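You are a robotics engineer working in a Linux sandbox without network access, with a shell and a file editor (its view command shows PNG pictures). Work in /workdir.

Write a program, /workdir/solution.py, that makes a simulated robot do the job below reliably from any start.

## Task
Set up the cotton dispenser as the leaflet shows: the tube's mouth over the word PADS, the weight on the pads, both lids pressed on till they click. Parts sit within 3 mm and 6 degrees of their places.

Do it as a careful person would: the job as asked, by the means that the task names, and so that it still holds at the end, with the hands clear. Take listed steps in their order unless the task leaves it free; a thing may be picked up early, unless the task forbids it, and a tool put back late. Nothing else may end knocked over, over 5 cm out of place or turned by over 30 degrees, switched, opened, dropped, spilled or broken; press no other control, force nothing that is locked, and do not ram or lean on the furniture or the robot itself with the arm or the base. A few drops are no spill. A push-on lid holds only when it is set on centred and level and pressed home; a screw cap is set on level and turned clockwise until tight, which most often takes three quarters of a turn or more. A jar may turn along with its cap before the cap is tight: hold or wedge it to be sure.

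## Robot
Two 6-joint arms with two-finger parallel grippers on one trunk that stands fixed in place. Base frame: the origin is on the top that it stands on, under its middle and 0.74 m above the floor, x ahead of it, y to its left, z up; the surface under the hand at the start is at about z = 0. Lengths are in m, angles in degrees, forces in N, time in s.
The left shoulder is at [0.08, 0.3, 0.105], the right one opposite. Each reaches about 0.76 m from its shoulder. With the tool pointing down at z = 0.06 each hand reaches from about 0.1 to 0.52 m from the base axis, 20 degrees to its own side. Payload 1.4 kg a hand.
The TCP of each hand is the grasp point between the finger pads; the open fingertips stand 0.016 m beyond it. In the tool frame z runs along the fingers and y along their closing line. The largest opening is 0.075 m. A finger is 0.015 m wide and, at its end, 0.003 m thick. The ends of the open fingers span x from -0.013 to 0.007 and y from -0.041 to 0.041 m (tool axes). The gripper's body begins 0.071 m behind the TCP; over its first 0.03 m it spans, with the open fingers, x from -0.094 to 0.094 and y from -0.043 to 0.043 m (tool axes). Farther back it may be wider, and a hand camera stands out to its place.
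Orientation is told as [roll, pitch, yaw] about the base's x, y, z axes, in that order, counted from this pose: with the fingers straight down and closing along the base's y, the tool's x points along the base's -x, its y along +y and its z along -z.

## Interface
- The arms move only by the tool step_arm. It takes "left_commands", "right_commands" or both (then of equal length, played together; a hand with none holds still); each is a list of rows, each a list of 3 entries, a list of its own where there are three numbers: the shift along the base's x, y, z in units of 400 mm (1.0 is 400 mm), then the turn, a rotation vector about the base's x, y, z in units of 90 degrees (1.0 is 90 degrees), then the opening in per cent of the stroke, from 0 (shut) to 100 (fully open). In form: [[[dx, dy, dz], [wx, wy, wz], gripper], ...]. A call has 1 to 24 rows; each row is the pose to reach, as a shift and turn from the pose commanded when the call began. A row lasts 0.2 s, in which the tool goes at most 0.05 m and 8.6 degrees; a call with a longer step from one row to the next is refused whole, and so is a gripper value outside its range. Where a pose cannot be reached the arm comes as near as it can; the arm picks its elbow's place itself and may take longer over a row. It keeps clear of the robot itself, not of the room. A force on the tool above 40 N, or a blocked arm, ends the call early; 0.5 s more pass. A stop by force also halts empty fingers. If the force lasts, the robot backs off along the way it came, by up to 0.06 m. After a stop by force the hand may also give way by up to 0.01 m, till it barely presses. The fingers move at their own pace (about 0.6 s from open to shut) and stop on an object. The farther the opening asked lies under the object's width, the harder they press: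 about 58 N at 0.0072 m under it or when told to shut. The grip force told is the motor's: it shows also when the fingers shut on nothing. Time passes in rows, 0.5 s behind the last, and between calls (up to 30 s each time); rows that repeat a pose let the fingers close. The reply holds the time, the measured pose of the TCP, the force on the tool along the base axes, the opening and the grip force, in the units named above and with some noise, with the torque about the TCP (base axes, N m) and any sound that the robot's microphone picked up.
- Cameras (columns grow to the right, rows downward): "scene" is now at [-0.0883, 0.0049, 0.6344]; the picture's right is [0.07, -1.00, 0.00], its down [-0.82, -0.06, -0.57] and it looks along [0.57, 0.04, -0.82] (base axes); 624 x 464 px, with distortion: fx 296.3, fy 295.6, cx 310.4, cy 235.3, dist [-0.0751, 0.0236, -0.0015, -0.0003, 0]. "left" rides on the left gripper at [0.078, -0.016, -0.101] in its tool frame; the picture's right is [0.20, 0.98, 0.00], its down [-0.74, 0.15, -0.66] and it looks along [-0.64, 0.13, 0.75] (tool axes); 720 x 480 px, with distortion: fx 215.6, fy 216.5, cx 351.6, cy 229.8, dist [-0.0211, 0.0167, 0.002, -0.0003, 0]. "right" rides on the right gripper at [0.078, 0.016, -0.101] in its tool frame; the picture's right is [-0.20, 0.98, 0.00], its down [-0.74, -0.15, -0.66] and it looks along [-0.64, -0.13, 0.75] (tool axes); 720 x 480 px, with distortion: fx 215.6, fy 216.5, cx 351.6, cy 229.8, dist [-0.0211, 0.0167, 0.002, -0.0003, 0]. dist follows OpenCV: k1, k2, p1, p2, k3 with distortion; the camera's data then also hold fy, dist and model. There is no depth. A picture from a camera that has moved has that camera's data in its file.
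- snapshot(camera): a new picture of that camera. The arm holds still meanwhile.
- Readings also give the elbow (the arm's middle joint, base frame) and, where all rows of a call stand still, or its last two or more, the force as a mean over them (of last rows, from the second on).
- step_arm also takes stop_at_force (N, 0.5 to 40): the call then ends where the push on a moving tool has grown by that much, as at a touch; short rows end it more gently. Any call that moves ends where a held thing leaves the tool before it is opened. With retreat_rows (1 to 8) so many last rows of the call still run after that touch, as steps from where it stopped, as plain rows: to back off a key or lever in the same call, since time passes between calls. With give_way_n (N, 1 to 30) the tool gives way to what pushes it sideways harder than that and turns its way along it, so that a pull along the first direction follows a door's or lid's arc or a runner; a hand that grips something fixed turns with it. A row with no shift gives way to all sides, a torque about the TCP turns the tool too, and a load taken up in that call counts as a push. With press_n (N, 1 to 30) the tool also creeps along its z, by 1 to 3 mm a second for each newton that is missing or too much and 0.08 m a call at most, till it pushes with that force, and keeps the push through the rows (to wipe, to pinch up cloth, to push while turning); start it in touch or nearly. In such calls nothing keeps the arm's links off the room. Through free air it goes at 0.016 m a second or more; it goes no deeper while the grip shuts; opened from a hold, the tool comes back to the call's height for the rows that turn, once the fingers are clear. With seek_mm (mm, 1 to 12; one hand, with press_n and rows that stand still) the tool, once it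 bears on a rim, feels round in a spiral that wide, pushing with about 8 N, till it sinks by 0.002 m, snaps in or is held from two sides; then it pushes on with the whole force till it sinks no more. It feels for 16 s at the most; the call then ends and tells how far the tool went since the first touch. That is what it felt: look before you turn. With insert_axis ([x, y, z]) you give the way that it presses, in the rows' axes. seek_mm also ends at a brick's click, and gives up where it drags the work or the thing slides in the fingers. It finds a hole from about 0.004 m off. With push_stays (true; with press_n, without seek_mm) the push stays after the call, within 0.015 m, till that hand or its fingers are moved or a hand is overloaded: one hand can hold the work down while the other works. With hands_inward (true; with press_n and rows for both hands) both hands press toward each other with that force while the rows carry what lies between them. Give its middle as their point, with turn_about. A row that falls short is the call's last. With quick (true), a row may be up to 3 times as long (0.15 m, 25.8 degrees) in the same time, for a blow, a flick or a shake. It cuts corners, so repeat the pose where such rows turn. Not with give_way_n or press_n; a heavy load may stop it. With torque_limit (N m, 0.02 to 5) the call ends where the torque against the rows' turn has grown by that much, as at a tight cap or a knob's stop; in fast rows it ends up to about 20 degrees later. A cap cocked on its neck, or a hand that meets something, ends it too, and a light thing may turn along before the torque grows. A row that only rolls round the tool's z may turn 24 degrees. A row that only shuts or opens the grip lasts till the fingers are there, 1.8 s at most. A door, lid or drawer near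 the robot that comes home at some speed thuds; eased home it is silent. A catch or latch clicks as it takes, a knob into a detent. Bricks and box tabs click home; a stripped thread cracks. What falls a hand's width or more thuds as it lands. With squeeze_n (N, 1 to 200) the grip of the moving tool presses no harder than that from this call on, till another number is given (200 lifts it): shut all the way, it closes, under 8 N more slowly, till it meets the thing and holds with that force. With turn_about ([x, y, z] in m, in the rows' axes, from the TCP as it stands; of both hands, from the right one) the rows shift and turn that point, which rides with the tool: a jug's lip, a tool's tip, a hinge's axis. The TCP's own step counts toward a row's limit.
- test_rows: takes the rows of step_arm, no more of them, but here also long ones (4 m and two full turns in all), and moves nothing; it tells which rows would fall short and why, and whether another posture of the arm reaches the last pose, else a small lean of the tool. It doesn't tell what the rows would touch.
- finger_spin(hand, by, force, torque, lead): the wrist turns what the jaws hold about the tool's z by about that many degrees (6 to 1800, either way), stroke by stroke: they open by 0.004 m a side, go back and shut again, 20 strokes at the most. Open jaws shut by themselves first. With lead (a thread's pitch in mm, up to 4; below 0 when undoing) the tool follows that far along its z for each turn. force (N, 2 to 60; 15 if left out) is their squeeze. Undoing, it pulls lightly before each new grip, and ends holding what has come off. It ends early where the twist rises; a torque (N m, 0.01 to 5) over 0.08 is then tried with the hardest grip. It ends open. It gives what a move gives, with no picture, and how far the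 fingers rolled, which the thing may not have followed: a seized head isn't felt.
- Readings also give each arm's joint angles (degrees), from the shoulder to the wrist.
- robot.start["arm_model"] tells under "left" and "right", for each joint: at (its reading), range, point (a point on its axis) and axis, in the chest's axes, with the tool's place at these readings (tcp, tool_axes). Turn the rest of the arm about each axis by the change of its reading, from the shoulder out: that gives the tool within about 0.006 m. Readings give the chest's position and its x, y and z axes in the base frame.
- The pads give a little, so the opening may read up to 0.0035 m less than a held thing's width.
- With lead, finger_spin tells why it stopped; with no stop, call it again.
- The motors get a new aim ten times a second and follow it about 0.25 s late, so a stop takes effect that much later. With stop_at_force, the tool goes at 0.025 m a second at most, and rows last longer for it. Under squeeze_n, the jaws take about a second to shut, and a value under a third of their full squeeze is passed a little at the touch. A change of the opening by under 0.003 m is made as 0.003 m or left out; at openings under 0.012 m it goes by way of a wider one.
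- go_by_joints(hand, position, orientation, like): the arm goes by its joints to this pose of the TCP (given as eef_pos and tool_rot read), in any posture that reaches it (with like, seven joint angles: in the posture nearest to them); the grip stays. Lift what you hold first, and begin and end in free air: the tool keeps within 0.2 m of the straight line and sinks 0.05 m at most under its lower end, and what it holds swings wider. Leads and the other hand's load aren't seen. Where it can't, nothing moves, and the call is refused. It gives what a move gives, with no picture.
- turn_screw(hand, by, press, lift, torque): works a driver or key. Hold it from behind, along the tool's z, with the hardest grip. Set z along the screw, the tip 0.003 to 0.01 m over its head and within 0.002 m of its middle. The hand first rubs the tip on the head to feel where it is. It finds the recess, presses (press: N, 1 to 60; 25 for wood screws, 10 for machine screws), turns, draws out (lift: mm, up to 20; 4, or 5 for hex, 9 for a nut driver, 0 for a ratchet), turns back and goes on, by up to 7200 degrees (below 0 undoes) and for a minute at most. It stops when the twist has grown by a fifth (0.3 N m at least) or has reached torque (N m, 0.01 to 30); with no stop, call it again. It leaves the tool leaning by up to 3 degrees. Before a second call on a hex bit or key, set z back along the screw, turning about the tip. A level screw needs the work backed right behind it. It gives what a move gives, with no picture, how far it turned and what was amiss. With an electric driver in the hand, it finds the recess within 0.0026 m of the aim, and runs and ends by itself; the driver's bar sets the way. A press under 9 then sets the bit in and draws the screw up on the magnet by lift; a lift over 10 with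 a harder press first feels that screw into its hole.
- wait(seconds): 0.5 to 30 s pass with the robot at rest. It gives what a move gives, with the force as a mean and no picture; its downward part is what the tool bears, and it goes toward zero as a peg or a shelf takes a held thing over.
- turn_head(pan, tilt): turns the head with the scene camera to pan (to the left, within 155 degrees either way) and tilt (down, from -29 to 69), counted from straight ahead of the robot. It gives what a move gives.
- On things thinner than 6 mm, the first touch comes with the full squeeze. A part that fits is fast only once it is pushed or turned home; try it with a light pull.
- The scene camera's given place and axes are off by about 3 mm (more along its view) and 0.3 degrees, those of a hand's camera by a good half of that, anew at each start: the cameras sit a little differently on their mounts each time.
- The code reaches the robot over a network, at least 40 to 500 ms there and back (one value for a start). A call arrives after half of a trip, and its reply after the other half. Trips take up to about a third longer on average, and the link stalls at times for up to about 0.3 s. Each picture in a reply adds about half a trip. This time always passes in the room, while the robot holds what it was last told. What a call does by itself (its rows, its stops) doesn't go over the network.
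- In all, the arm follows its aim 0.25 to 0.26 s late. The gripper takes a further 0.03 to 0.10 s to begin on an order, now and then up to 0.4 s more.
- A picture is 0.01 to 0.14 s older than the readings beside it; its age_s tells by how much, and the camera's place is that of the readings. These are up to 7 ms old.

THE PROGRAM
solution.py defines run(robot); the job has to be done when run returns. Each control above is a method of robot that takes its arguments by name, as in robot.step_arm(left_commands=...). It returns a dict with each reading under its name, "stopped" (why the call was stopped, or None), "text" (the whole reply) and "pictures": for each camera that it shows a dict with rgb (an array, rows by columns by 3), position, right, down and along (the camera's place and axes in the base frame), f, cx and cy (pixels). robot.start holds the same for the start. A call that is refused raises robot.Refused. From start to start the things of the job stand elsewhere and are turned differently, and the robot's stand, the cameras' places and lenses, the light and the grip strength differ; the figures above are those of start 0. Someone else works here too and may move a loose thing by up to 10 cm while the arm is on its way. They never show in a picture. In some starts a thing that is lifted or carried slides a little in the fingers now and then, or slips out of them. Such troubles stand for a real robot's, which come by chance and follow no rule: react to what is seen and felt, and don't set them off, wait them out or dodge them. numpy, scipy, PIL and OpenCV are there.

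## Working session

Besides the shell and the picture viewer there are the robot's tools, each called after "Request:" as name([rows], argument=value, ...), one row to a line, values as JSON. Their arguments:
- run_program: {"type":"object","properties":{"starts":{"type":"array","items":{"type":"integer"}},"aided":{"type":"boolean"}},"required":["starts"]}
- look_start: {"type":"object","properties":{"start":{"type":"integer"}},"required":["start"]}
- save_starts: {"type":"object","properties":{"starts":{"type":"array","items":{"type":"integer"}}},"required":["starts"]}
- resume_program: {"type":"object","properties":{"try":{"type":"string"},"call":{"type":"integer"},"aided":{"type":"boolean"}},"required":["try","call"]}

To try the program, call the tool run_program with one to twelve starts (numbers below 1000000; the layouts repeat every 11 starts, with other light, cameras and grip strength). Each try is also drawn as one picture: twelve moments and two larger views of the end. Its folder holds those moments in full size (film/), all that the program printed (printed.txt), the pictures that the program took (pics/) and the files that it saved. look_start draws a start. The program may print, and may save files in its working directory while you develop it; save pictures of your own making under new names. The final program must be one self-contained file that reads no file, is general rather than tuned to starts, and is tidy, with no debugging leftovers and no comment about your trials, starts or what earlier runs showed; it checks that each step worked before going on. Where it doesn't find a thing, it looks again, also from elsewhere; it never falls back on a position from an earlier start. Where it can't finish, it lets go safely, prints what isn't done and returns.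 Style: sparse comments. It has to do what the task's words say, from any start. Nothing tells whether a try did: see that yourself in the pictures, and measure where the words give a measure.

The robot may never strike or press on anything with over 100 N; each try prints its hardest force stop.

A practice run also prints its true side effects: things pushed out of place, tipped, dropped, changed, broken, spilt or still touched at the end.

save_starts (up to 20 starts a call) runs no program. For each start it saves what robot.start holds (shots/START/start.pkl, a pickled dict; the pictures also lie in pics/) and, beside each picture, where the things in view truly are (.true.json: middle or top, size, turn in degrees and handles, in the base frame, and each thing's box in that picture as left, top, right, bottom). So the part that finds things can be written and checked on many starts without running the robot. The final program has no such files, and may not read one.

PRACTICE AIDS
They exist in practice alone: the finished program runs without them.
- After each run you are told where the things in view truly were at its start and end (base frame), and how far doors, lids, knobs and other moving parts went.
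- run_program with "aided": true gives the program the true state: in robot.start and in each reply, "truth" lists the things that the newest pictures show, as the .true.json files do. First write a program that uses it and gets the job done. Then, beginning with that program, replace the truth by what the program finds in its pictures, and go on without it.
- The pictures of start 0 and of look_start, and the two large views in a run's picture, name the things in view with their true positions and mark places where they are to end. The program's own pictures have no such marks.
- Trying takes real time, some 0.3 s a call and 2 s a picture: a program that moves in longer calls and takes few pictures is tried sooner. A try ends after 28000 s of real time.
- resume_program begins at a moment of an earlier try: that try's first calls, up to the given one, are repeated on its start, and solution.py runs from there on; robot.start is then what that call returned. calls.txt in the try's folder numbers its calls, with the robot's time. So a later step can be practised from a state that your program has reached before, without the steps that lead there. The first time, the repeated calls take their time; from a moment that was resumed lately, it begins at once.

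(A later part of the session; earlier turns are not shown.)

View /workdir/runs/036_start98/film.png

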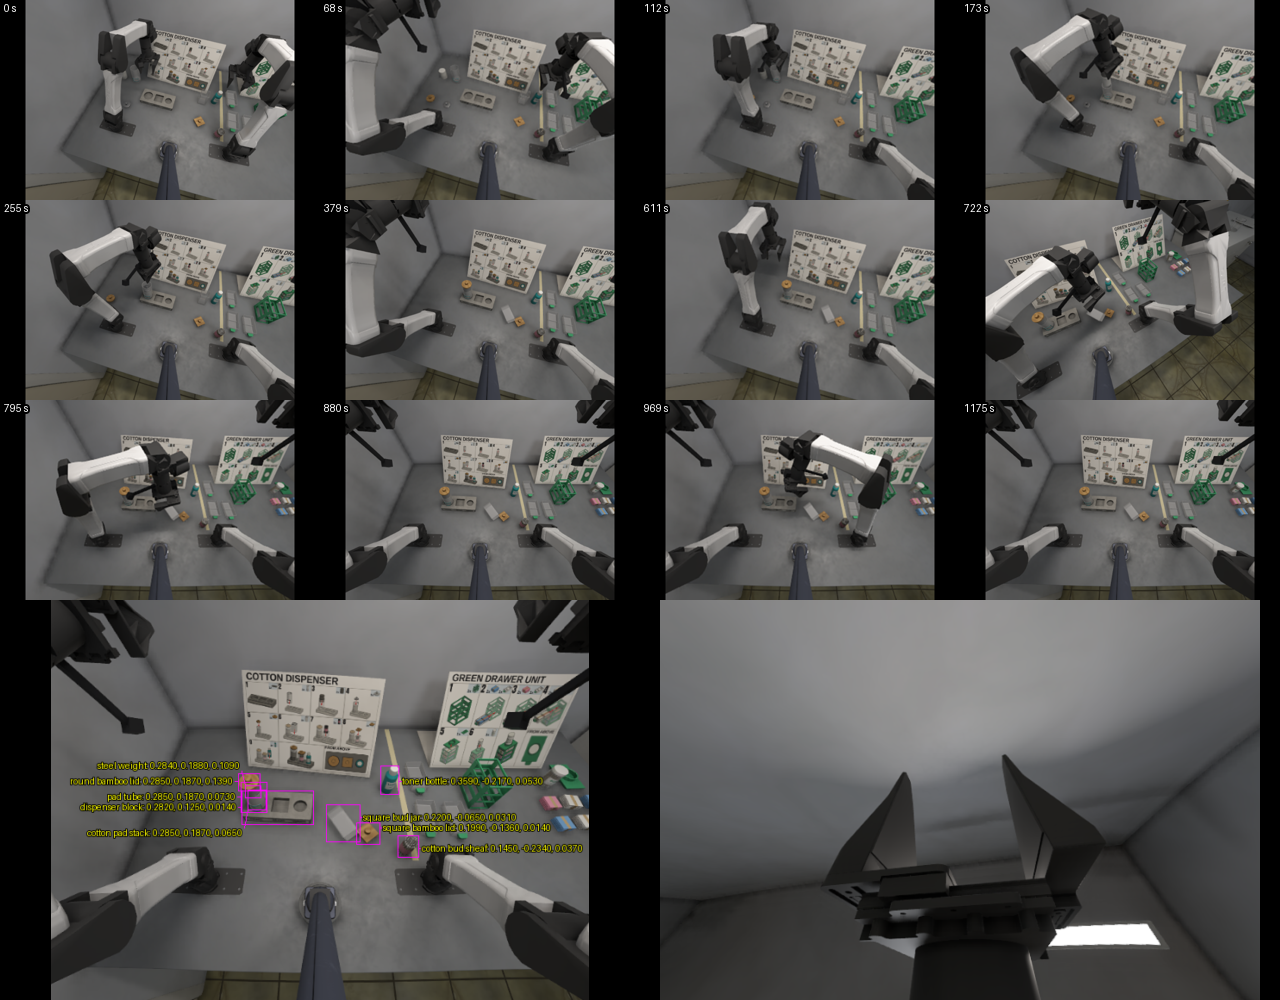

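```bash
cd /workdir; cat src/a_geom.py src/b_shape.py src/c_parts.py
```

```text
"""Assembles the cotton dispenser: tube, pads, weight, round lid, jar, buds, square lid, toner.

Edge models of the parts are fitted to the pictures. One Kalman filter holds the parts' poses
together with the errors of arms and cameras, and every grasp and insertion is aimed by it.
Poses are 4x4 matrices in metres; a part's origin is the middle of its foot, its front is -y.
"""
from collections import namedtuple
from contextlib import suppress
from copy import copy
from itertools import combinations, product

import cv2
import numpy as np
from scipy.spatial.transform import Rotation

MM = 1e-3
DEG = np.pi / 180
UP = np.array([0.0, 0.0, 1.0])
DOWN = np.diag([-1.0, 1.0, -1.0])
SIDES = {'left': 1, 'right': -1}
YAWS = np.arange(0, 360, 7.5) * DEG
TILTS = np.r_[-60:-10:10, -10:66:5] * DEG


class Trouble(Exception):
    """A step did not go as it should."""


class Shortfall(Trouble):
    """The robot kept an arm from going all the way."""


# ---------------------------------------------------------------- geometry

def rot(v):
    return cv2.Rodrigues(np.asarray(v, float))[0]


def spin(axis, angle):
    R = np.zeros(np.shape(angle) + (3, 3))
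    i, j = (axis + 1) % 3, (axis + 2) % 3
    R[..., axis, axis] = 1
    R[..., i, i] = R[..., j, j] = np.cos(angle)
    R[..., j, i], R[..., i, j] = np.sin(angle), -np.sin(angle)
    return R


def rotvec(R):
    return Rotation.from_matrix(R).as_rotvec()


def frame(p=(0, 0, 0), R=np.eye(3)):
    T = np.zeros(np.broadcast_shapes(np.shape(p)[:-1], np.shape(R)[:-2]) + (4, 4))
    T[..., :3, :3], T[..., :3, 3], T[..., 3, 3] = R, p, 1
    return T


def upright(x, y, z=0.0, yaw=0.0):
    return frame((x, y, z), spin(2, yaw))


def pointing(yaw, tilt):
    """Tool axes with the jaws closing level and the fingers leaning toward yaw by tilt."""
    return spin(2, yaw) @ spin(1, -tilt) @ DOWN


def twist(v):
    return frame(v[:3], rot(v[3:]))


def untwist(T):
    return np.r_[T[:3, 3], rotvec(T[:3, :3])]


def inv(T):
    return frame(-T[:3, :3].T @ T[:3, 3], T[:3, :3].T)


def adjoint(T):
    A = np.zeros((6, 6))
    A[:3, :3] = A[3:, 3:] = T[:3, :3]
    A[:3, 3:] = np.cross(T[:3, 3], T[:3, :3].T).T
    return A


def apply(T, P):
    return P @ np.swapaxes(T[..., :3, :3], -1, -2) + (T[:3, 3] if T.ndim == 2 else T[..., None, :3, 3])


def raised(T, dz):
    return frame(np.multiply.outer(dz, UP)) @ T


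def sigmas(level, height, lean, yaw):
    """Standard deviations of a pose, from millimetres and degrees."""
    return np.array([level * MM, level * MM, height * MM, lean * DEG, lean * DEG, yaw * DEG])


def unit(v):
    return v / np.maximum(np.linalg.norm(v, axis=-1, keepdims=True), 1e-12)


def wrap(a, period=2 * np.pi):
    return (a + period / 2) % period - period / 2


def yaw_of(T):
    return np.arctan2(T[1, 0] - T[0, 1], T[0, 0] + T[1, 1])


def lean_of(T):
    return np.arccos(np.clip(T[2, 2], -1, 1))


# ---------------------------------------------------------------- models of the parts

# Kinds of edge: steps to a brighter, bamboo, pink or teal inside; bright and teal lines; any step;
# the edge of a top face, which is brighter than the wall under it; the near foot of a wall.
BRIGHT, BAMBOO, PINK, TEAL, RIM, TRIM, STEP, TOP, FOOT = range(9)
MIXES = np.float32([[0.33, 0.34, 0.33], [0.4, 0.5, -0.9], [1.1, -2.6, 1.5], [-1.5, 0.4, 1.1],
                    [0.33, 0.34, 0.33], [-1, 0.4, 0.3]])


class Shape:
    """Edges and opaque solids of a part, given in millimetres.

    skin: the kind of its outline. proof: the quality of fit that shows it to be there.
    """

    def __init__(self, spacing=4.0, skin=STEP, proof=0.45):
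        self.spacing, self.skin, self.proof = spacing, skin, proof
        self.rows = np.zeros((0, 12))
        self.barrels = []
        self.solids = []

    @staticmethod
    def _rows(P, along, out, kind, width, weight):
        one = np.ones((len(P), 1))
        return np.hstack([P * MM, along * one * MM, out * one, one * [kind, width * MM, weight]])

    def _line(self, a, b, out, kind, width=0.0, weight=1.0):
        a, b = np.array(a, float), np.array(b, float)
        n = max(1, round(np.linalg.norm(b - a) / self.spacing))
        P = a + np.outer((np.arange(n) + 0.5) / n, b - a)
        return self._rows(P, (b - a) / n, unit(np.array(out, float)), kind, width, weight)

    def line(self, a, b, out, kind=STEP, width=0.0, weight=1.0):
        self.rows = np.vstack([self.rows, self._line(a, b, out, kind, width, weight)])
        return self

    def ring(self, r, z, kind=STEP, width=0.0, weight=1.0, at=(0, 0), arc=180.0, sign=1, rise=0):
        n = max(6, round(2 * arc * DEG * r / self.spacing))
        a = ((np.arange(n) + 0.5) / n * 2 - 1) * arc * DEG
        out = np.c_[np.sin(a), -np.cos(a), 0 * a]
        along = np.cross(UP, out) * 2 * arc * DEG * r / n
        rows = self._rows(out * r + [*at, z], along, UP * rise if rise else out * sign, kind, width, weight)
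        self.rows = np.vstack([self.rows, rows])
        return self

    def rect(self, hx, hy, z, kind=STEP, width=0.0, weight=1.0, at=(0, 0), cut=1.0, sign=1):
        c = np.array([*at, z])
        for s in (-1, 1):
            self.line(c + [cut - hx, s * hy, 0], c + [hx - cut, s * hy, 0], (0, s * sign, 0), kind, width, weight)
            self.line(c + [s * hx, cut - hy, 0], c + [s * hx, hy - cut, 0], (s * sign, 0, 0), kind, width, weight)
        return self

    def window(self, r, arc, z0, z1, kind, width=0.0, weight=1.0):
        for s, z in ((1, z0), (-1, z1)):
            x, y = s * r * np.sin(arc * DEG), -r * np.cos(arc * DEG)
            self.line((x, y, z0 + 1), (x, y, z1 - 1), (s * y, -s * x, 0), kind, width, weight)
            self.ring(r, z, kind, width, weight, arc=arc - 2, rise=s)
        return self

    def barrel(self, r, z0, z1, kind=STEP, weight=1.0, core=0.0):
        """An upright wall at the distance r round a square of half-width core."""
        self.barrels.append((r, z0, z1, kind, weight, np.array(list(product((-core, core), repeat=2)))))
        return self

    def solid(self, hx, hy, z0, z1):
        """A box, or a cylinder of radius hx where hy is 0."""
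        self.solids.append(np.array([hx, hy, z0, z1]) * MM)
        return self

    def cylinder(self, r, z0, z1, weight=1.0, foot=1.0):
        if foot:
            self.ring(r, z0, weight=weight * foot)
        return self.ring(r, z1, TOP, weight=weight).barrel(r, z0, z1, weight=weight).solid(r, 0, z0, z1)

    def drum(self, r, z0, z1):
        return self.ring(r, z0).ring(r, z1).barrel(r, z0, z1).solid(r, 0, z0, z1)

    def box(self, h, z0, z1):
        for x, y in product((-h, h), repeat=2):
            self.line((x, y, z0 + 1), (x, y, z1 - 1), (x, y, 0))
        return self.rect(h, h, z0).rect(h, h, z1).solid(h, h, z0, z1)

    def on_table(self):
        """The same shape where it is sure to be brighter than its own shadow."""
        shape = copy(self)
        shape.skin = BRIGHT if self.skin == STEP else self.skin
        return shape

    def edges(self, eye):
        """All edge samples, with the outlines of the upright walls as seen from eye."""
        rows = [self.rows]
        for r, z0, z1, kind, weight, corners in self.barrels:
            x, y = (eye[:2] / MM - corners).T
            for s in (-1, 1) if np.hypot(x, y).min() > 1.5 * r else ():
                a = np.arctan2(y, x) + s * np.arccos(r / np.hypot(x, y))
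                k = np.argmin(s * wrap(a - np.arctan2(eye[1], eye[0])))
                out = np.array([np.cos(a[k]), np.sin(a[k])])
                end = corners[k] + r * out
                rows.append(self._line((*end, z0), (*end, z1), (*out, 0), kind, 0, weight))
        return np.vstack(rows)

    def hides(self, eye, P, shrink=0.0, reach=1.0):
        """Which rays from eye through the points P meet a solid before reach."""
        d = P - eye
        d = np.where(np.abs(d) < 1e-9, 1e-9, d)
        hit = np.zeros(len(P), bool)
        for hx, hy, z0, z1 in self.solids:
            spans = [(np.array([[z0 + shrink], [z1 - shrink]]) - eye[2]) / d[:, 2]]
            if hy:
                spans += [(np.array([[shrink - h], [h - shrink]]) - eye[i]) / d[:, i] for i, h in enumerate((hx, hy))]
            else:
                a, b = (d[:, :2] ** 2).sum(1), d[:, :2] @ eye[:2]
                root = np.sqrt(np.maximum(b * b - a * (eye[:2] @ eye[:2] - (hx - shrink) ** 2), 0))
                spans.append(np.array([-b - root, -b + root]) / a)
            spans = np.array(spans)
            hit |= np.maximum(spans.min(1).max(0), 0) < np.minimum(spans.max(1).min(0), reach)
        return hit


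class Grip:
    """A way to hold a part, given in millimetres and degrees.

    tip: height of the fingertips. width: between the jaws. lean: of the part when it is put down.
    slant, spread: the best angle between the fingers and the part's axis, and its latitude.
    grasps: tool poses in the part's frame, by slant and yaw, with the finger pads on that axis.
    """

    def __init__(self, tip, width, lean=0, slant=15, spread=20):
        self.tip, self.width, self.lean = tip * MM, width * MM, lean * DEG
        slants = np.r_[-180:-40:10, 50:180:10] * DEG if lean else TILTS
        self.costs = (((np.abs(slants) if lean else slants)[:, None] / DEG - slant) / spread) ** 2
        height = (tip + 6 * np.cos(slants) + 5.5 * np.abs(np.sin(slants))) * MM
        axes = pointing(YAWS, slants[:, None])
        self.grasps = frame(UP * height[:, None, None] - axes[..., 2] * 10 * MM, axes)


class Part:
    """What is known of a part beforehand, given in millimetres, degrees and newtons.

    body: solids for collision checks. period: the turn after which it looks the same, 0 if round.
    home, seat: the part that takes it, and its place there. entry: height of that part's opening.
    play: room to each side there. grips: the usual one, and one to shift it when that won't do.
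    shape, aloft, fallen: how it looks on the table, off it, and fallen over by one of the leans.
    """

    def __init__(self, name, shape, body, period, home=None, seat=(0, 0, 0), entry=0,
                 play=0, squeeze=0, grips=(None,), aloft=None, fallen=None, leans=(90,)):
        self.name, self.shape, self.body, self.period = name, shape, np.array(body) * MM, period * DEG
        self.home, self.seat, self.entry, self.play = home, frame(np.array(seat) * MM), entry * MM, play * MM
        self.squeeze, self.grips, self.grip = squeeze, grips, grips[0]
        self.aloft, self.fallen, self.leans = aloft or shape, fallen or shape, np.array(leans) * DEG
        self.height, self.radius = self.body[:, 3].max(), np.hypot(*self.body[:, :2].T).max()
        self.screen = shape if shape.solids else fallen or Shape().solid(*body[0])
        a = np.arange(8) * np.pi / 4
        around = np.c_[np.cos(a), np.sin(a)]
        self.hull = np.array([(*p, z) for hx, hy, z0, z1 in self.body for z in np.linspace(z0, z1, 3)
                              for p in (around.round() * [hx, hy] if hy else around * hx)])

    def shape_at(self, T, on_table=False):
        if lean_of(T) > 45 * DEG:
            return self.fallen
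        return self.shape.on_table() if on_table else self.aloft if T[2, 3] > 8 * MM else self.shape

    def grips_at(self, T):
        return self.grips[1:] if lean_of(T) > 120 * DEG else self.grips if lean_of(T) > 45 * DEG else self.grips[:1]

    def leaning(self, lean):
        """Its pose on the table at that lean, with its middle over the origin."""
        T = frame(R=spin(0, lean)) @ frame(-UP * self.height / 2)
        return raised(T, -apply(T, self.hull)[:, 2].min())


def block_shape():
    shape = Shape(6).rect(102, 46, 28, TOP, cut=6).rect(102, 46, 0.4, cut=6, weight=0.3).solid(102, 46, 0, 28)
    shape.ring(27.8, 28, BRIGHT, at=(-61.5, -0.4), sign=-1).ring(19.8, 28, BRIGHT, at=(66.25, -0.4), sign=-1)
    shape.rect(24.9, 24.9, 28, BRIGHT, at=(6.4, -0.4), sign=-1)
    for z, out in ((6.1, -1), (22.3, 1)):
        shape.line((-92, -46.2, z), (92, -46.2, z), (0, 0, out), BRIGHT, weight=0.5)
    return shape


def bottle():
    return Shape().ring(18.6, 2.3, TEAL).barrel(18.6, 3, 74, TEAL).solid(18.6, 0, 2.3, 76).cylinder(11.85, 86.8, 106)


def knob():
    return Shape(3, BAMBOO).cylinder(8.7, 15, 27.7, 0.4, 0.5)


def band():
    shape = Shape(3).ring(17, 22.5, PINK, rise=-1).ring(17, 51.7, PINK, rise=1)
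    return shape.barrel(17, 22.5, 51.7, PINK).solid(17, 0, 3, 70)


def disc(top):
    shape = Shape(3).ring(22.45, top).solid(22.45, 0, top - 0.25, top).solid(5.5, 0, top, 22)
    return shape.ring(6.6, 23, TOP, weight=0.4).solid(6.6, 0, 22, 23)


def beaker(walls):
    shape = Shape(5, BRIGHT, 0.27).rect(22.55, 22.55, 88, RIM, 1.8).rect(20.55, 20.55, 6.5, weight=0.5)
    return shape.barrel(4, 5, 84, weight=walls, core=20)


def flank():
    """The upper side of the lying jar, on which its thick floor shows as a darker band."""
    shape = Shape(3)
    for y, z, out in ((23, 0.7, -1), (21, 6.3, -1), (23, 87.5, 1)):
        shape.line((-18, y, z), (18, y, z), (0, 0, out), BRIGHT)
    return shape


JAR_FLANK = flank()
LEAFLETS = [Part('leaflet', Shape(10).rect(210, 148.5, 0, BRIGHT), [(212, 150, -40, 0)], 360) for _ in range(2)]
LEAFLET_STANCE = frame((0, 0, 0.138), spin(0, 58.7 * DEG))
BLOCK = Part('block', block_shape(), [(102, 46, 0, 28)], 360)
TUBE = Part(
    'tube', Shape(proof=0.27).ring(25.4, 118.2, RIM, 2.4).barrel(26.95, 6, 112, BRIGHT, 0.4)
    .ring(24.35, 18.1, BRIGHT, weight=0.4).window(26.95, 43.3, 18.7, 44.6, TRIM, 1.6, 1.3),
    [(27, 0, 0, 118)], 360, BLOCK, (-61.5, -0.4, 14), entry=28, play=0.8, squeeze=30,
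    grips=[Grip(94, 54), Grip(18, 54, 90, 120, 40)], fallen=Shape(5, proof=0.42).drum(27, 0, 118), leans=(90, 180))
PADS = Part(
    'pad stack', Shape().cylinder(22.4, 2.3, 65.3, foot=0.7),
    [(22.5, 0, 0, 66)], 0, TUBE, (0, 0, 18), entry=118, play=1.6, squeeze=20,
    grips=[Grip(50, 45), Grip(27, 45, 90, 90)], fallen=Shape(4, BRIGHT).drum(22.4, 0.5, 65.3))
WEIGHT = Part(
    'weight', disc(7.3),
    [(23, 0, 0, 8), (7, 0, 8, 23)], 0, TUBE, (0, 0, 84), entry=118, play=1.3, squeeze=40,
    grips=[Grip(11, 13, spread=12), Grip(0, 45, 45, 90)], aloft=disc(6.6).ring(22.45, 1, FOOT),
    fallen=Shape(3).ring(22.45, 0).solid(22.45, 0, 0, 0.3), leans=(135,))
ROUND_LID = Part(
    'round lid', knob().cylinder(26.8, 7.9, 15.2).cylinder(23.4, 3, 7.9, 0.4),
    [(27, 0, 0, 15), (8, 0, 15, 28)], 0, TUBE, (0, 0, 110.7), entry=118, play=1.2, squeeze=40,
    grips=[Grip(16.5, 16), Grip(5, 54, 45, 90)], leans=(145,))
JAR = Part(
    'jar', beaker(0.5),
    [(24, 24, 0, 88)], 90, BLOCK, (6.4, -0.4, 14), entry=28, play=0.9, squeeze=30,
    grips=[Grip(64, 48), Grip(16, 48, 90, 120, 40)],
    aloft=beaker(0.3).barrel(1.5, 8, 84, weight=0.3, core=19.8).rect(23.4, 23.4, 1.2, FOOT, cut=4),
    fallen=Shape(5, proof=0.42).box(23.3, 0.7, 87.5), leans=(90, 180))
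BUDS = Part(
    'bud sheaf', band(),
    [(18, 0, 0, 73)], 0, JAR, (0, 0, 6), entry=88, play=2.5, squeeze=20,
    grips=[Grip(52, 35), Grip(30, 35, 90, 90)], fallen=band().barrel(17, 3, 13, BRIGHT).barrel(17, 61, 71, BRIGHT))
SQUARE_LID = Part(
    'square lid', knob().rect(23.9, 23.9, 14.9, TOP).rect(23.9, 23.9, 8.2).solid(23.9, 23.9, 8.2, 14.9)
    .rect(20.8, 20.8, 3, weight=0.4).solid(20.8, 20.8, 3, 8.2),
    [(24, 24, 0, 15), (8, 0, 15, 28)], 90, JAR, (0, 0, 80.5), entry=88, play=1.2, squeeze=40,
    grips=[Grip(16.5, 16), Grip(5, 48, 45, 90)], leans=(90, 142))
TONER = Part(
    'toner', bottle().window(18.7, 68.6, 28, 62.5, TEAL),
    [(19, 0, 0, 84), (12, 0, 84, 106)], 360, BLOCK, (66.25, -0.4, 14), entry=28, play=0.8, squeeze=40,
    grips=[Grip(88, 24), Grip(40, 37, 90, 90)], fallen=bottle())
STEPS = (TUBE, PADS, WEIGHT, ROUND_LID, JAR, BUDS, SQUARE_LID, TONER)
LIDS = (ROUND_LID, SQUARE_LID)
TWO_ENDED = (TUBE, PADS, JAR, BUDS)
```

```bash
cd /workdir; cat src/d_view.py src/g_arm.py src/j_hands.py; cat dev/rb.py
```

```text
# ---------------------------------------------------------------- fitting models to pictures

Fit = namedtuple('Fit', 'pose info pull count quality strain')


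class View:
    """One picture, and the fitting of edge models to it."""

    def __init__(self, name, picture):
        self.name = name
        rgb = np.asarray(picture['rgb'], np.float32)
        self.size = np.array(rgb.shape[1::-1])
        self.focal = np.array([picture['f'], picture.get('fy', picture['f'])])
        self.centre = np.array([picture['cx'], picture['cy']])
        self.dist = np.array(picture.get('dist', np.zeros(5)), float)
        axes = np.c_[picture['right'], picture['down'], picture['along']]
        self.told = frame(picture['position'], Rotation.from_matrix(axes).as_matrix())
        grey = rgb.mean(2) + 1
        lit = grey > np.percentile(grey, 35)
        self.level = float(np.median(grey[lit]))
        self.rgb = cv2.GaussianBlur(rgb / np.median(rgb[lit] / grey[lit, None], 0), (0, 0), 0.6)
        grey = self.rgb.mean(2)
        self.noise = max(0.5, 1.48 * float(np.median(np.abs(grey[:, 2:] - grey[:, :-2])[lit[:, 2:]])))
        self.covered, self.stale = np.zeros((2, *grey.shape), np.uint8)

    def compare(self, earlier, spared):
        """Marks as stale where no edge has come or gone since an earlier picture, except round a point."""
        if np.allclose(self.told, earlier.told, atol=1e-3):
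            change = self.rgb - earlier.rgb * np.median((self.rgb + 1) / (earlier.rgb + 1))
            change = np.abs(cv2.GaussianBlur(change, (0, 0), 1.5) - cv2.GaussianBlur(change, (0, 0), 5)).max(2)
            self.stale |= cv2.erode(np.uint8(change < 5 * np.median(change)), np.ones((11, 11)))
            cv2.circle(self.stale, self.project(spared).astype(int).tolist(), 30, 0, -1)

    def project(self, P):
        z = np.maximum(P[..., 2], 1e-3)
        x, y = np.clip(P[..., 0] / z, -4, 4), np.clip(P[..., 1] / z, -4, 4)
        k1, k2, p1, p2, k3 = self.dist
        r2 = x * x + y * y
        k = 1 + r2 * (k1 + r2 * (k2 + r2 * k3))
        u = x * k + 2 * p1 * x * y + p2 * (r2 + 2 * x * x)
        v = y * k + 2 * p2 * x * y + p1 * (r2 + 2 * y * y)
        return np.stack([u, v], -1) * self.focal + self.centre

    def sample(self, uv, image=None):
        image = self.rgb if image is None else image
        flat = uv.reshape(-1, 2).astype(np.float32)
        n = len(flat)
        grid = np.pad(flat, ((0, -n % 1024), (0, 0))).reshape(-1, 1024, 2)
        out = cv2.remap(image, grid, None, cv2.INTER_LINEAR, borderMode=cv2.BORDER_REPLICATE)
        return out.reshape((-1,) + image.shape[2:])[:n].reshape(uv.shape[:-1] + image.shape[2:])

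    def shows(self, P, uv, masked=True):
        seen = (P[..., 2] > 0.015) & (uv > 4).all(-1) & (uv < self.size - 5).all(-1)
        return seen & (self.sample(uv, self.covered) == 0) if masked else seen

    def cover(self, P, margin=2):
        """Marks the hull of the points P (camera frame) as hidden."""
        if len(P) and P[:, 2].min() > 0.005:
            hull = cv2.convexHull(np.clip(self.project(P), -4000, 4000).round().astype(np.int32))
            cv2.fillConvexPoly(self.covered, hull, 255)
            cv2.polylines(self.covered, [hull], True, 255, 2 * margin)

    def outline(self, shape, M, screens=(), masked=True, framed=True):
        """The edge samples of a shape at pose M (camera frame) that this picture can show."""
        eye = inv(M)[:3, 3]
        E = shape.edges(eye)
        P = apply(M, E[:, :3])
        seen = ~shape.hides(eye, E[:, :3], 0.1 * MM) & (self.shows(P, self.project(P), masked) | (not framed))
        for other, pose in screens:
            back = inv(pose)
            seen &= ~other.hides(back[:3, 3], apply(back, P), -0.7 * MM, 0.98)
        ray = unit(E[:, :3] - eye)
        across = np.cross(ray, unit(E[:, 3:6]))
        seen &= (np.linalg.norm(across, axis=1) > 0.2) & ((E[:, 9] != RIM) | (ray[:, 2] < -0.17))
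        seen &= (E[:, 9] != FOOT) | ((ray * E[:, 6:9]).sum(1) < 0)
        seen &= (E[:, 9] != TEAL) | (np.abs((unit(across) * E[:, 6:9]).sum(1)) > 0.25)
        pixel = unit(across) * (P[:, 2] ** 2 / np.linalg.norm(P, axis=1) / self.focal[0])[:, None]
        inner, crowded = np.ones(len(E), bool), np.zeros(len(E), bool)
        for s in (-1, 1):  # an inner edge right beside the outline can't be told from it
            near, far = (shape.hides(eye, E[:, :3] + s * k * pixel, reach=9) for k in (0.5, 3.0))
            crowded |= near & ~far
            inner &= near
        E[~inner & (E[:, 9] >= STEP), 9] = shape.skin
        E[E[:, 9] == TOP, 9] = BRIGHT
        return E[seen & ~(inner & crowded)]

    def trace(self, E, M):
        """Pixels, tangents, outward normals, line widths, and pixel motion per twist of the part."""
        R = M[:3, :3]
        P = apply(M, E[:, :3])
        uv = self.project(P)
        D = np.stack([self.project(P + 1e-5 * R[:, i]) - uv for i in range(3)], 2) / 1e-5
        along = np.einsum('nij,nj->ni', D, E[:, 3:6])
        normal = unit(along[:, ::-1] * [1, -1])
        out = np.einsum('ni,nij,nj->n', normal, D, E[:, 6:9])
        normal *= np.where(out < 0, -1, 1)[:, None]
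        gain = np.linalg.norm(np.einsum('ni,nij->nj', normal, D), axis=1)
        width = E[:, 10] * np.where(E[:, 9] == RIM, np.abs(out), gain)
        return uv, along, normal, width, np.concatenate([D, np.cross(E[:, None, :3], D)], 2)

    def contrast(self, kind, at, normal, width, along=None, image=None, reach=1.0):
        """Edge strength, in units of noise, at pixels at[sample, trial]."""
        out = np.zeros(at.shape[:2], np.float32)
        for k in np.unique(kind).astype(int):
            i = kind == k
            n = normal[i] if normal.ndim == 3 else normal[i, None]
            taps = [0] if along is None else [t * along[i, None] for t in (-0.4, -0.2, 0, 0.2, 0.4)]

            def colour(offset):
                return sum(self.sample(at[i] + offset * n + t, image) for t in taps) / len(taps)

            if k == STEP:
                d = colour(-reach) - colour(reach)
                grey = d @ MIXES[BRIGHT]
                out[i] = np.sqrt(np.maximum(2 * (d * d) @ MIXES[BRIGHT] - grey ** 2, 0))
            elif k < RIM:
                out[i] = (colour(-reach) - colour(reach)) @ MIXES[k]
            else:
                mix = MIXES[k]
                w = width[i].reshape(i.sum(), -1, 1)
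                middle = (colour(w / 4) + colour(-w / 4)) @ mix / 2
                a, b = (middle - colour(s * (w / 2 + 1.3 * reach)) @ mix for s in (-1, 1))
                out[i] = (a * b > 0) * ((a + b) / 2 - 0.25 * np.sign(a) * np.abs(a - b))
        return out / self.noise

    def match(self, E, M, reach):
        """For each sample: offset to the likeliest edge along its normal, trust in it, Jacobian."""
        uv, along, normal, width, J = self.trace(E, M)
        d = np.arange(-reach - 0.5, reach + 0.6, 0.5)
        c = self.contrast(E[:, 9], uv[:, None] + d[:, None] * normal[:, None], normal, width, along).clip(0)
        mid = c[:, 1:-1]
        peak = (mid >= c[:, :-2]) & (mid > c[:, 2:])
        merit = peak * mid / (mid + 8) * np.exp(-0.5 * (d[1:-1] / (0.7 * reach)) ** 2)
        i, k = np.arange(len(E)), merit.argmax(1) + 1
        a, b, e = c[i, k - 1], c[i, k], c[i, k + 1]
        offset = d[k] + 0.25 * np.clip((a - e) / np.minimum(a - 2 * b + e, -1e-6), -1, 1)
        trust = (merit.max(1) > 0) * b ** 3 / (b ** 3 + 2.2 ** 3)
        return offset, trust, np.einsum('ni,nij->nj', normal, J)

    def refine(self, shape, M0, prior, start, screens=(), masked=True, reaches=(4, 3, 2, 2)):
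        """Pulls the pose onto the nearest edges. Gives a Fit, or None where too little shows."""
        stiff, M = np.linalg.inv(prior), start
        for reach in reaches:
            E = self.outline(shape, M, screens, masked)
            if len(E) < 12:
                return None
            offset, trust, J = self.match(E, M, reach)
            away, step = untwist(inv(M0) @ M), np.zeros(6)
            for scale in np.geomspace(reach * 0.7, max(0.45, reach * 0.2), 5):
                agree = trust / (1 + ((offset - J @ step) / scale / 1.5) ** 2) ** 2
                w = agree * E[:, 11] / 0.6 ** 2
                step = np.linalg.solve(J.T * w @ J + stiff, J.T @ (w * offset) - stiff @ away)
            M = M @ twist(step)
        w *= min(1.0, 250 / max(w.sum(), 1e-6))
        away, info = untwist(inv(M0) @ M), J.T * w @ J
        return Fit(M, info, info @ away + J.T @ (w * (offset - J @ step)), len(E),
                   float(agree @ E[:, 11] / E[:, 11].sum()), float(away @ stiff @ away))

    def fit(self, shape, M, prior, screens=(), masked=True):
        """Best pose near M, where prior is the covariance of M's error as a twist of the part."""
        E = self.outline(shape, M, screens, masked)
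        if len(E) < 12:
            return None
        E = E[::len(E) // 130 + 1]
        uv, _, normal, width, J = self.trace(E, M)
        shift = J.mean(0)
        spread = shift @ prior @ shift.T
        span = np.minimum(3.2 * np.sqrt(np.diag(spread)), 60)
        starts = [M]
        if span.max() > 3:
            pitch = max(1.0, span.max() / 25)
            grid = np.stack(np.meshgrid(*(np.arange(-s, s + pitch, pitch) for s in span)), -1).reshape(-1, 2)
            pull = grid @ np.linalg.inv(spread)
            cost = (pull * grid).sum(1)
            grid, steps, cost = grid[cost < 12], pull[cost < 12] @ shift @ prior, cost[cost < 12]
            at = uv[:, None] + np.einsum('nij,kj->nki', J, steps)
            c = self.contrast(E[:, 9], at, normal, width, image=cv2.GaussianBlur(self.rgb, (0, 0), 1.1), reach=1.6)
            score = E[:, 11] @ (c / (np.abs(c) + 3)) / E[:, 11].sum() - 0.003 * cost
            for _ in range(3):
                if len(score) and score.max() > 0:
                    k = score.argmax()
                    starts.append(M @ twist(steps[k]))
                    score[np.linalg.norm(grid - grid[k], axis=1) < 4] = 0
        fits = [self.refine(shape, M, prior, s, screens, masked, (5, 4, 3) if span.max() > 12 else (3,)) for s in starts]
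        fits = [self.refine(shape, M, prior, f.pose, screens, masked, (2,)) for f in fits if f]
        best = max(filter(None, fits), key=lambda f: f.quality - 0.003 * f.strain, default=None)
        return best and self.refine(shape, M, prior, best.pose, screens, masked, (3, 2, 2))

    def support(self, shape, M, par=0.0):
        """Summed edge strength along the outline; each sample scores from -1 to 1, less par."""
        E = self.outline(shape, M)
        if not len(E):
            return 0.0
        uv, along, normal, width, _ = self.trace(E, M)
        c = self.contrast(E[:, 9], uv[:, None], normal, width, along)[:, 0]
        return E[:, 11] @ (c / (np.abs(c) + 2) - par)

    def scan(self, part, camera, stances, area):
        """Poses of a part that rests, in one of the stances, within a table area; the likeliest first."""
        back, tile, found = inv(camera), 0.16 * camera[2, 3], []
        extent = np.ptp(part.shape.rows[:, :3], axis=0).max()
        blurred = {}
        for x in np.arange(area[0][0] + tile / 2, area[1][0] + tile / 2, tile):
            for y in np.arange(area[0][1] + tile / 2, area[1][1] + tile / 2, tile):
                middle = apply(back, np.array([x, y, 0.03]))
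                if middle[2] < 0.06 or (np.abs(self.project(middle) - self.centre) > 0.55 * self.size).any():
                    continue
                pixel = middle[2] / self.focal[0]
                blur = int(np.clip(extent / pixel / 45 + 0.5, 1, 3))
                if blur not in blurred:
                    blurred[blur] = cv2.GaussianBlur(self.rgb, (0, 0), 0.7 * blur)
                n = int(tile / (1.4 * blur * pixel)) + 1
                shifts = np.array([(i, j, 0) for i in range(n) for j in range(n)]) / n * tile - [tile / 2, tile / 2, 0]
                shifts = shifts[(shifts[:, :2] + [x, y] < area[1] + MM).all(1)]
                for stance in stances:
                    T = frame((x, y, 0)) @ stance
                    E = self.outline(part.shape_at(T, True), back @ T, framed=False)
                    if len(E) < 12:
                        continue
                    E = E[::len(E) // 60 + 1]
                    uv, _, normal, width, _ = self.trace(E, back @ T)
                    if np.linalg.cond(np.cov(uv.T)) > 18:  # a disc seen edge-on would fit any line
                        continue
                    P = apply(back, apply(T, E[:, :3])[:, None] + shifts).astype(np.float32)
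                    at = self.project(P)
                    c = self.contrast(E[:, 9], at, normal, width, image=blurred[blur], reach=blur)
                    w = E[:, 11:] * self.shows(P, at)
                    score = (w * c / (np.abs(c) + 2)).sum(0) / np.maximum(w.sum(0), 0.7 * E[:, 11].sum())
                    found.append((score.max(), frame(shifts[score.argmax()]) @ T))
        return [T for _, T in sorted(found, key=lambda f: -f[0])]


# ---------------------------------------------------------------- driving an arm

class Arm:
    """Drives one arm through postures, with each joint's command led ahead by its friction."""

    STIFFNESS = np.array([80.0, 80, 80, 10, 10, 10])

    def __init__(self, robot, hand, world):
        self.robot, self.hand, self.world, self.tool = robot, hand, world, (hand, 'tool')
        self.heading, self.drag, self.bias = np.zeros(6), np.zeros((2, 6)), np.zeros(3)
        self.read(robot.start)
        self.command, self.opening, self.hold, self.clicks = self.pose, self.width, None, 0
        world.add_arm(hand, self.q, inv(self.pose) @ View(hand, robot.start['pictures'][hand]).told)

    def read(self, reply):
        turn = Rotation.from_euler('xyz', reply[self.hand + '_tool_rot'], degrees=True).as_matrix()
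        self.pose = frame(reply[self.hand + '_eef_pos'] + self.bias, turn @ DOWN)
        self.q = inverse(self.hand, self.pose)
        self.width, self.force = reply[self.hand + '_width'], np.array(reply[self.hand + '_force'])

    def sync(self, pose):
        """Takes over the pose that comes with a picture; the plain readings are a little off it."""
        self.bias += 0.7 * (pose - self.pose)[:3, 3]
        self.pose, self.q = pose, inverse(self.hand, pose)
        self.world.move(self.hand, self.q, self.heading)

    def load(self):
        return next((part for part in self.world.parts() if self.world.parent[part] == self.tool), None)

    def grips(self):
        return -4.5 * MM < self.width - self.hold.width < 2.5 * MM

    def rows(self, poses):
        grip, turn, rows = float(np.clip(100 * self.opening / STROKE, 0, 100)), np.zeros(3), []
        for T in poses:
            short = rotvec(T[:3, :3] @ self.command[:3, :3].T)
            turn = short if np.linalg.norm(short - turn) < np.pi else short - 2 * np.pi * unit(short)
            rows.append([((T - self.command)[:3, 3] / 0.4).tolist(), (turn / (90 * DEG)).tolist(), grip])
        return {self.hand + '_commands': rows}

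    def can_reach(self, postures):
        return 'fall short' not in self.robot.test_rows(**self.rows(forward(self.hand, postures)))['text']

    def play(self, poses, **options):
        try:
            reply = self.robot.step_arm(**self.rows(poses), **options)
        except self.robot.Refused as refusal:
            raise Trouble(f'the {self.hand} arm refused a move ({refusal})') from None
        self.read(reply)
        self.world.move(self.hand, self.q, self.heading)
        self.clicks += 'snap' in reply['text'] or 'click' in reply['text']
        if reply['stopped']:
            self.command = self.pose
            raise Trouble(f"the {self.hand} arm was stopped ({reply['stopped']})")
        if 'out of reach' in reply['text']:
            self.reset()
            raise Shortfall(f'the {self.hand} arm fell short')
        self.command = poses[-1]

    def reset(self):
        """Rows count from the commanded pose, so it is set anew once it is no longer known."""
        for T in (self.pose, self.command):
            with suppress(self.robot.Refused):
                turn = Rotation.from_matrix(T[:3, :3] @ DOWN).as_euler('xyz', degrees=True)
                self.read(self.robot.go_by_joints(hand=self.hand, position=T[:3, 3].tolist(), orientation=turn.tolist()))
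                self.command = T
                return self.world.move(self.hand, self.q, self.heading)

    def send(self, postures):
        poses = [self.command]
        for T in forward(self.hand, np.array(postures)):
            last, way = poses[-1], untwist(inv(poses[-1]) @ T)
            n = int(max(np.linalg.norm(way[:3]) / 0.048, np.linalg.norm(way[3:]) / (8.3 * DEG))) + 1
            poses += [last @ twist(way * (k + 1) / n) for k in range(n)]
        for i in range(1, len(poses), 24):
            self.play(poses[i:i + 24])

    def lead(self, q, way):
        """The command under which joints that come the given way (0: at rest) stop at q."""
        T, joints, _ = skeleton(self.hand, q * [0, 1, 1, 1, 1, 1])
        load = abs(np.dot([2.0, 2.3, 1.1], np.r_[joints[2:4, 0], T[0, 3]] - joints[1, 0]))
        friction = np.array([0.45, 0.15 + load, 1.25, 1.2, 1.05, 0.9]) * DEG
        return q + way * friction + (self.drag[0] * (1 - way) + self.drag[1] * (1 + way)) / 2

    def learn(self, goal, way):
        if np.abs(goal - self.q).max() > 3.5 * DEG:
            raise Trouble(f'something holds the {self.hand} arm back')
        miss = np.clip(goal - self.q, -DEG, DEG)
        self.drag = np.clip(self.drag + 0.45 * miss * [way < 0, way > 0], -1.5 * DEG, 1.5 * DEG)

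    def follow(self, path, pace=0.03, free=True):
        """Goes through the postures, easing in and out; pace is the longest row."""
        path = np.vstack([self.q, path])
        shift = np.linalg.norm(np.diff(forward(self.hand, path)[:, :3, 3], axis=0), axis=1)
        gone = np.r_[0, np.cumsum(np.maximum(shift, 0.25 * np.abs(np.diff(path, axis=0)).max(1)) + 1e-9)]
        n = int(gone[-1] / pace) + 3
        speed = np.minimum(np.minimum(np.arange(n), np.arange(n)[::-1]) + 1, 3)
        at = np.r_[0, np.cumsum(speed)] / speed.sum() * gone[-1]
        path = np.array([np.interp(at, gone, joint) for joint in path.T]).T
        ways = np.sign(np.diff(path, axis=0)) * (np.ptp(path, axis=0) > 0.25 * DEG)
        rows = [self.lead(q, way) for q, way in zip(path[1:], ways)]
        self.heading = np.where(ways[-1], ways[-1], self.heading)
        self.send(rows + rows[-1:] * 2 + [self.lead(path[-1], 0)])
        if free:
            self.learn(path[-1], ways[-1] * (ways[-1] * (path[-1] - path[-6:][0]) > 0.7 * DEG))

    def stroke(self, goal, way):
        """Backs joints off and runs them up to the goal: from rest they would stick, then jump."""
        self.heading = np.where(way, way, self.heading)
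        self.send([self.lead(goal - way * 0.8 * DEG, -way)] * 2 + [self.lead(goal, way)] * 3 + [self.lead(goal, 0)])
        self.learn(goal, way)

    def bow(self, angle, push=0.0):
        """Turns the shoulder alone, then bears down with push newtons; the other joints hold."""
        way = np.eye(6)[1] * np.sign(angle)
        brace = -push * jacobian(self.hand, self.q, TIP)[2] / self.STIFFNESS
        rows = [self.lead(self.q + way * abs(angle) * t, way) + brace * t for t in (0.3, 0.7, 1, 1, 1)]
        self.heading = np.where(way, way, self.heading)
        self.send(rows + [self.lead(self.q + way * abs(angle) / 2, 0)])

    def rest(self):
        self.send([self.lead(self.q, 0)] * 3)

    def grip(self, opening, squeeze=None):
        unchanged, self.opening = opening == self.opening, min(opening, STROKE)
        for _ in range(0 if unchanged else 6):
            before = self.width
            self.play([self.command] * 2, **({'squeeze_n': squeeze} if squeeze else {}))
            if abs(self.width - before) < 0.4 * MM or abs(self.width - self.opening) < MM:
                break


# ---------------------------------------------------------------- moving the hands

class Hands:
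    """Moves a tool, or the part in it, to poses of the filter's world. One arm is out at a time."""

    SCATTER = np.array([0.09, 0, 0.3, 0.2, 0.08, 0.15]) * DEG

    def __init__(self, world, arms, planner):
        self.world, self.arms, self.planner = world, arms, planner

    def park(self, but=None):
        for arm in self.arms.values():
            if arm is not but and np.abs(arm.q - PARKED).max() > 5 * DEG:
                arm.follow(self.planner.route(arm, PARKED), 0.04)

    def travel(self, arm, T):
        self.park(but=arm)
        arm.follow(self.planner.route(arm, self.world.aim(arm.hand, T)), 0.025 if arm.load() else 0.035)

    def slide(self, arm, T, free=True):
        arm.follow(self.planner.line(arm, T), 0.012 if free else 0.006, free)

    def rise(self, arm, height):
        z = arm.pose[2, 3]
        arm.follow([self.planner.via(arm.hand, arm.q, z + height * t) for t in (0.25, 0.5, 0.75, 1)], 0.012)

    def miss(self, arm, key, goal):
        """How far the tool or the held part is from the goal, and how each joint would move it."""
        T = self.world.pose(key)
        J = jacobian(arm.hand, arm.q + self.world.offset(arm.hand), (inv(self.world.pose(arm.tool)) @ T)[:3, 3])
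        return np.r_[(goal - T)[:3, 3], rotvec(goal[:3, :3] @ T[:3, :3].T)], J

    def trim(self, arm, key, goal, tolerance, lenience=1.3):
        """Sets the other joints so that the shoulder alone leads to the goal. True if they were set."""
        for stroke in range(8):
            error, J = self.miss(arm, key, goal)
            weigh = (np.eye(6) - np.outer(J[:, 1] / J[2, 1], np.eye(6)[2])) / tolerance[:, None]
            error, J = weigh @ error, weigh @ J
            worst = max(np.hypot(*error[:2]), np.hypot(*error[3:5]), abs(error[5]))
            if worst < (0.8 + 0.1 * stroke if stroke else lenience):
                break
            options = []
            for joints in (list(c) for n in range(1, 6) for c in combinations((0, 2, 3, 4, 5), n)):
                turn, A = np.zeros(6), J[:, joints]
                turn[joints] = np.linalg.solve(A.T @ A + np.eye(len(joints)) / (3 * DEG) ** 2, A.T @ error)
                left = np.r_[error - J @ turn, turn / (3 * DEG)]
                options.append((left @ left + 0.3 * np.linalg.norm(A * self.SCATTER[joints]), turn))
            turn = min(options, key=lambda option: option[0])[1]
            arm.stroke(arm.q + turn, (turn != 0) * np.where(arm.heading, arm.heading, 1))
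        return stroke == 0

    def lower(self, arm, key, goal, slack):
        """Turns the shoulder till the goal's height is near or something bears; gives the rest."""
        for extra in (0.1 * DEG, 0.35 * DEG, 0.6 * DEG):
            error, J = self.miss(arm, key, goal)
            if -error[2] > slack:
                arm.bow(error[2] / J[2, 1] + extra)
        return -self.miss(arm, key, goal)[0][2]

    def close_in(self, arm, goal, tolerance):
        """Takes the tool the last millimetres. Beside the robot's own body the jaws narrow, and nearly there will do."""
        for narrower in (0, 10 * MM, 0):
            with suppress(Shortfall):
                arm.grip(max(arm.opening - narrower, 0))
                self.trim(arm, arm.tool, goal, tolerance)
                self.lower(arm, arm.tool, goal, 2 * MM)
                return
            if np.linalg.norm(self.miss(arm, arm.tool, goal)[0][:3]) < 3 * MM:
                return
        raise Trouble(f'the {arm.hand} arm does not get close enough')


exec(open('/workdir/dev/base.py').read())
UNTIL,RESUME=9,''
exec(open('/workdir/dev/layer.py').read())
def recs(run): return pickle.load(open(glob.glob(f'/workdir/runs/{run}*/log.pkl')[0],'rb'))
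def view_of(r):
    p=dict(r['pic']);p['rgb']=cv2.imdecode(p['rgb'],1);return View(r['cam'],p)
def job_at(r):
    j=restore(r['state'],None)
    for a in j.arms.values(): a.can_reach=lambda q:True
    return j
```

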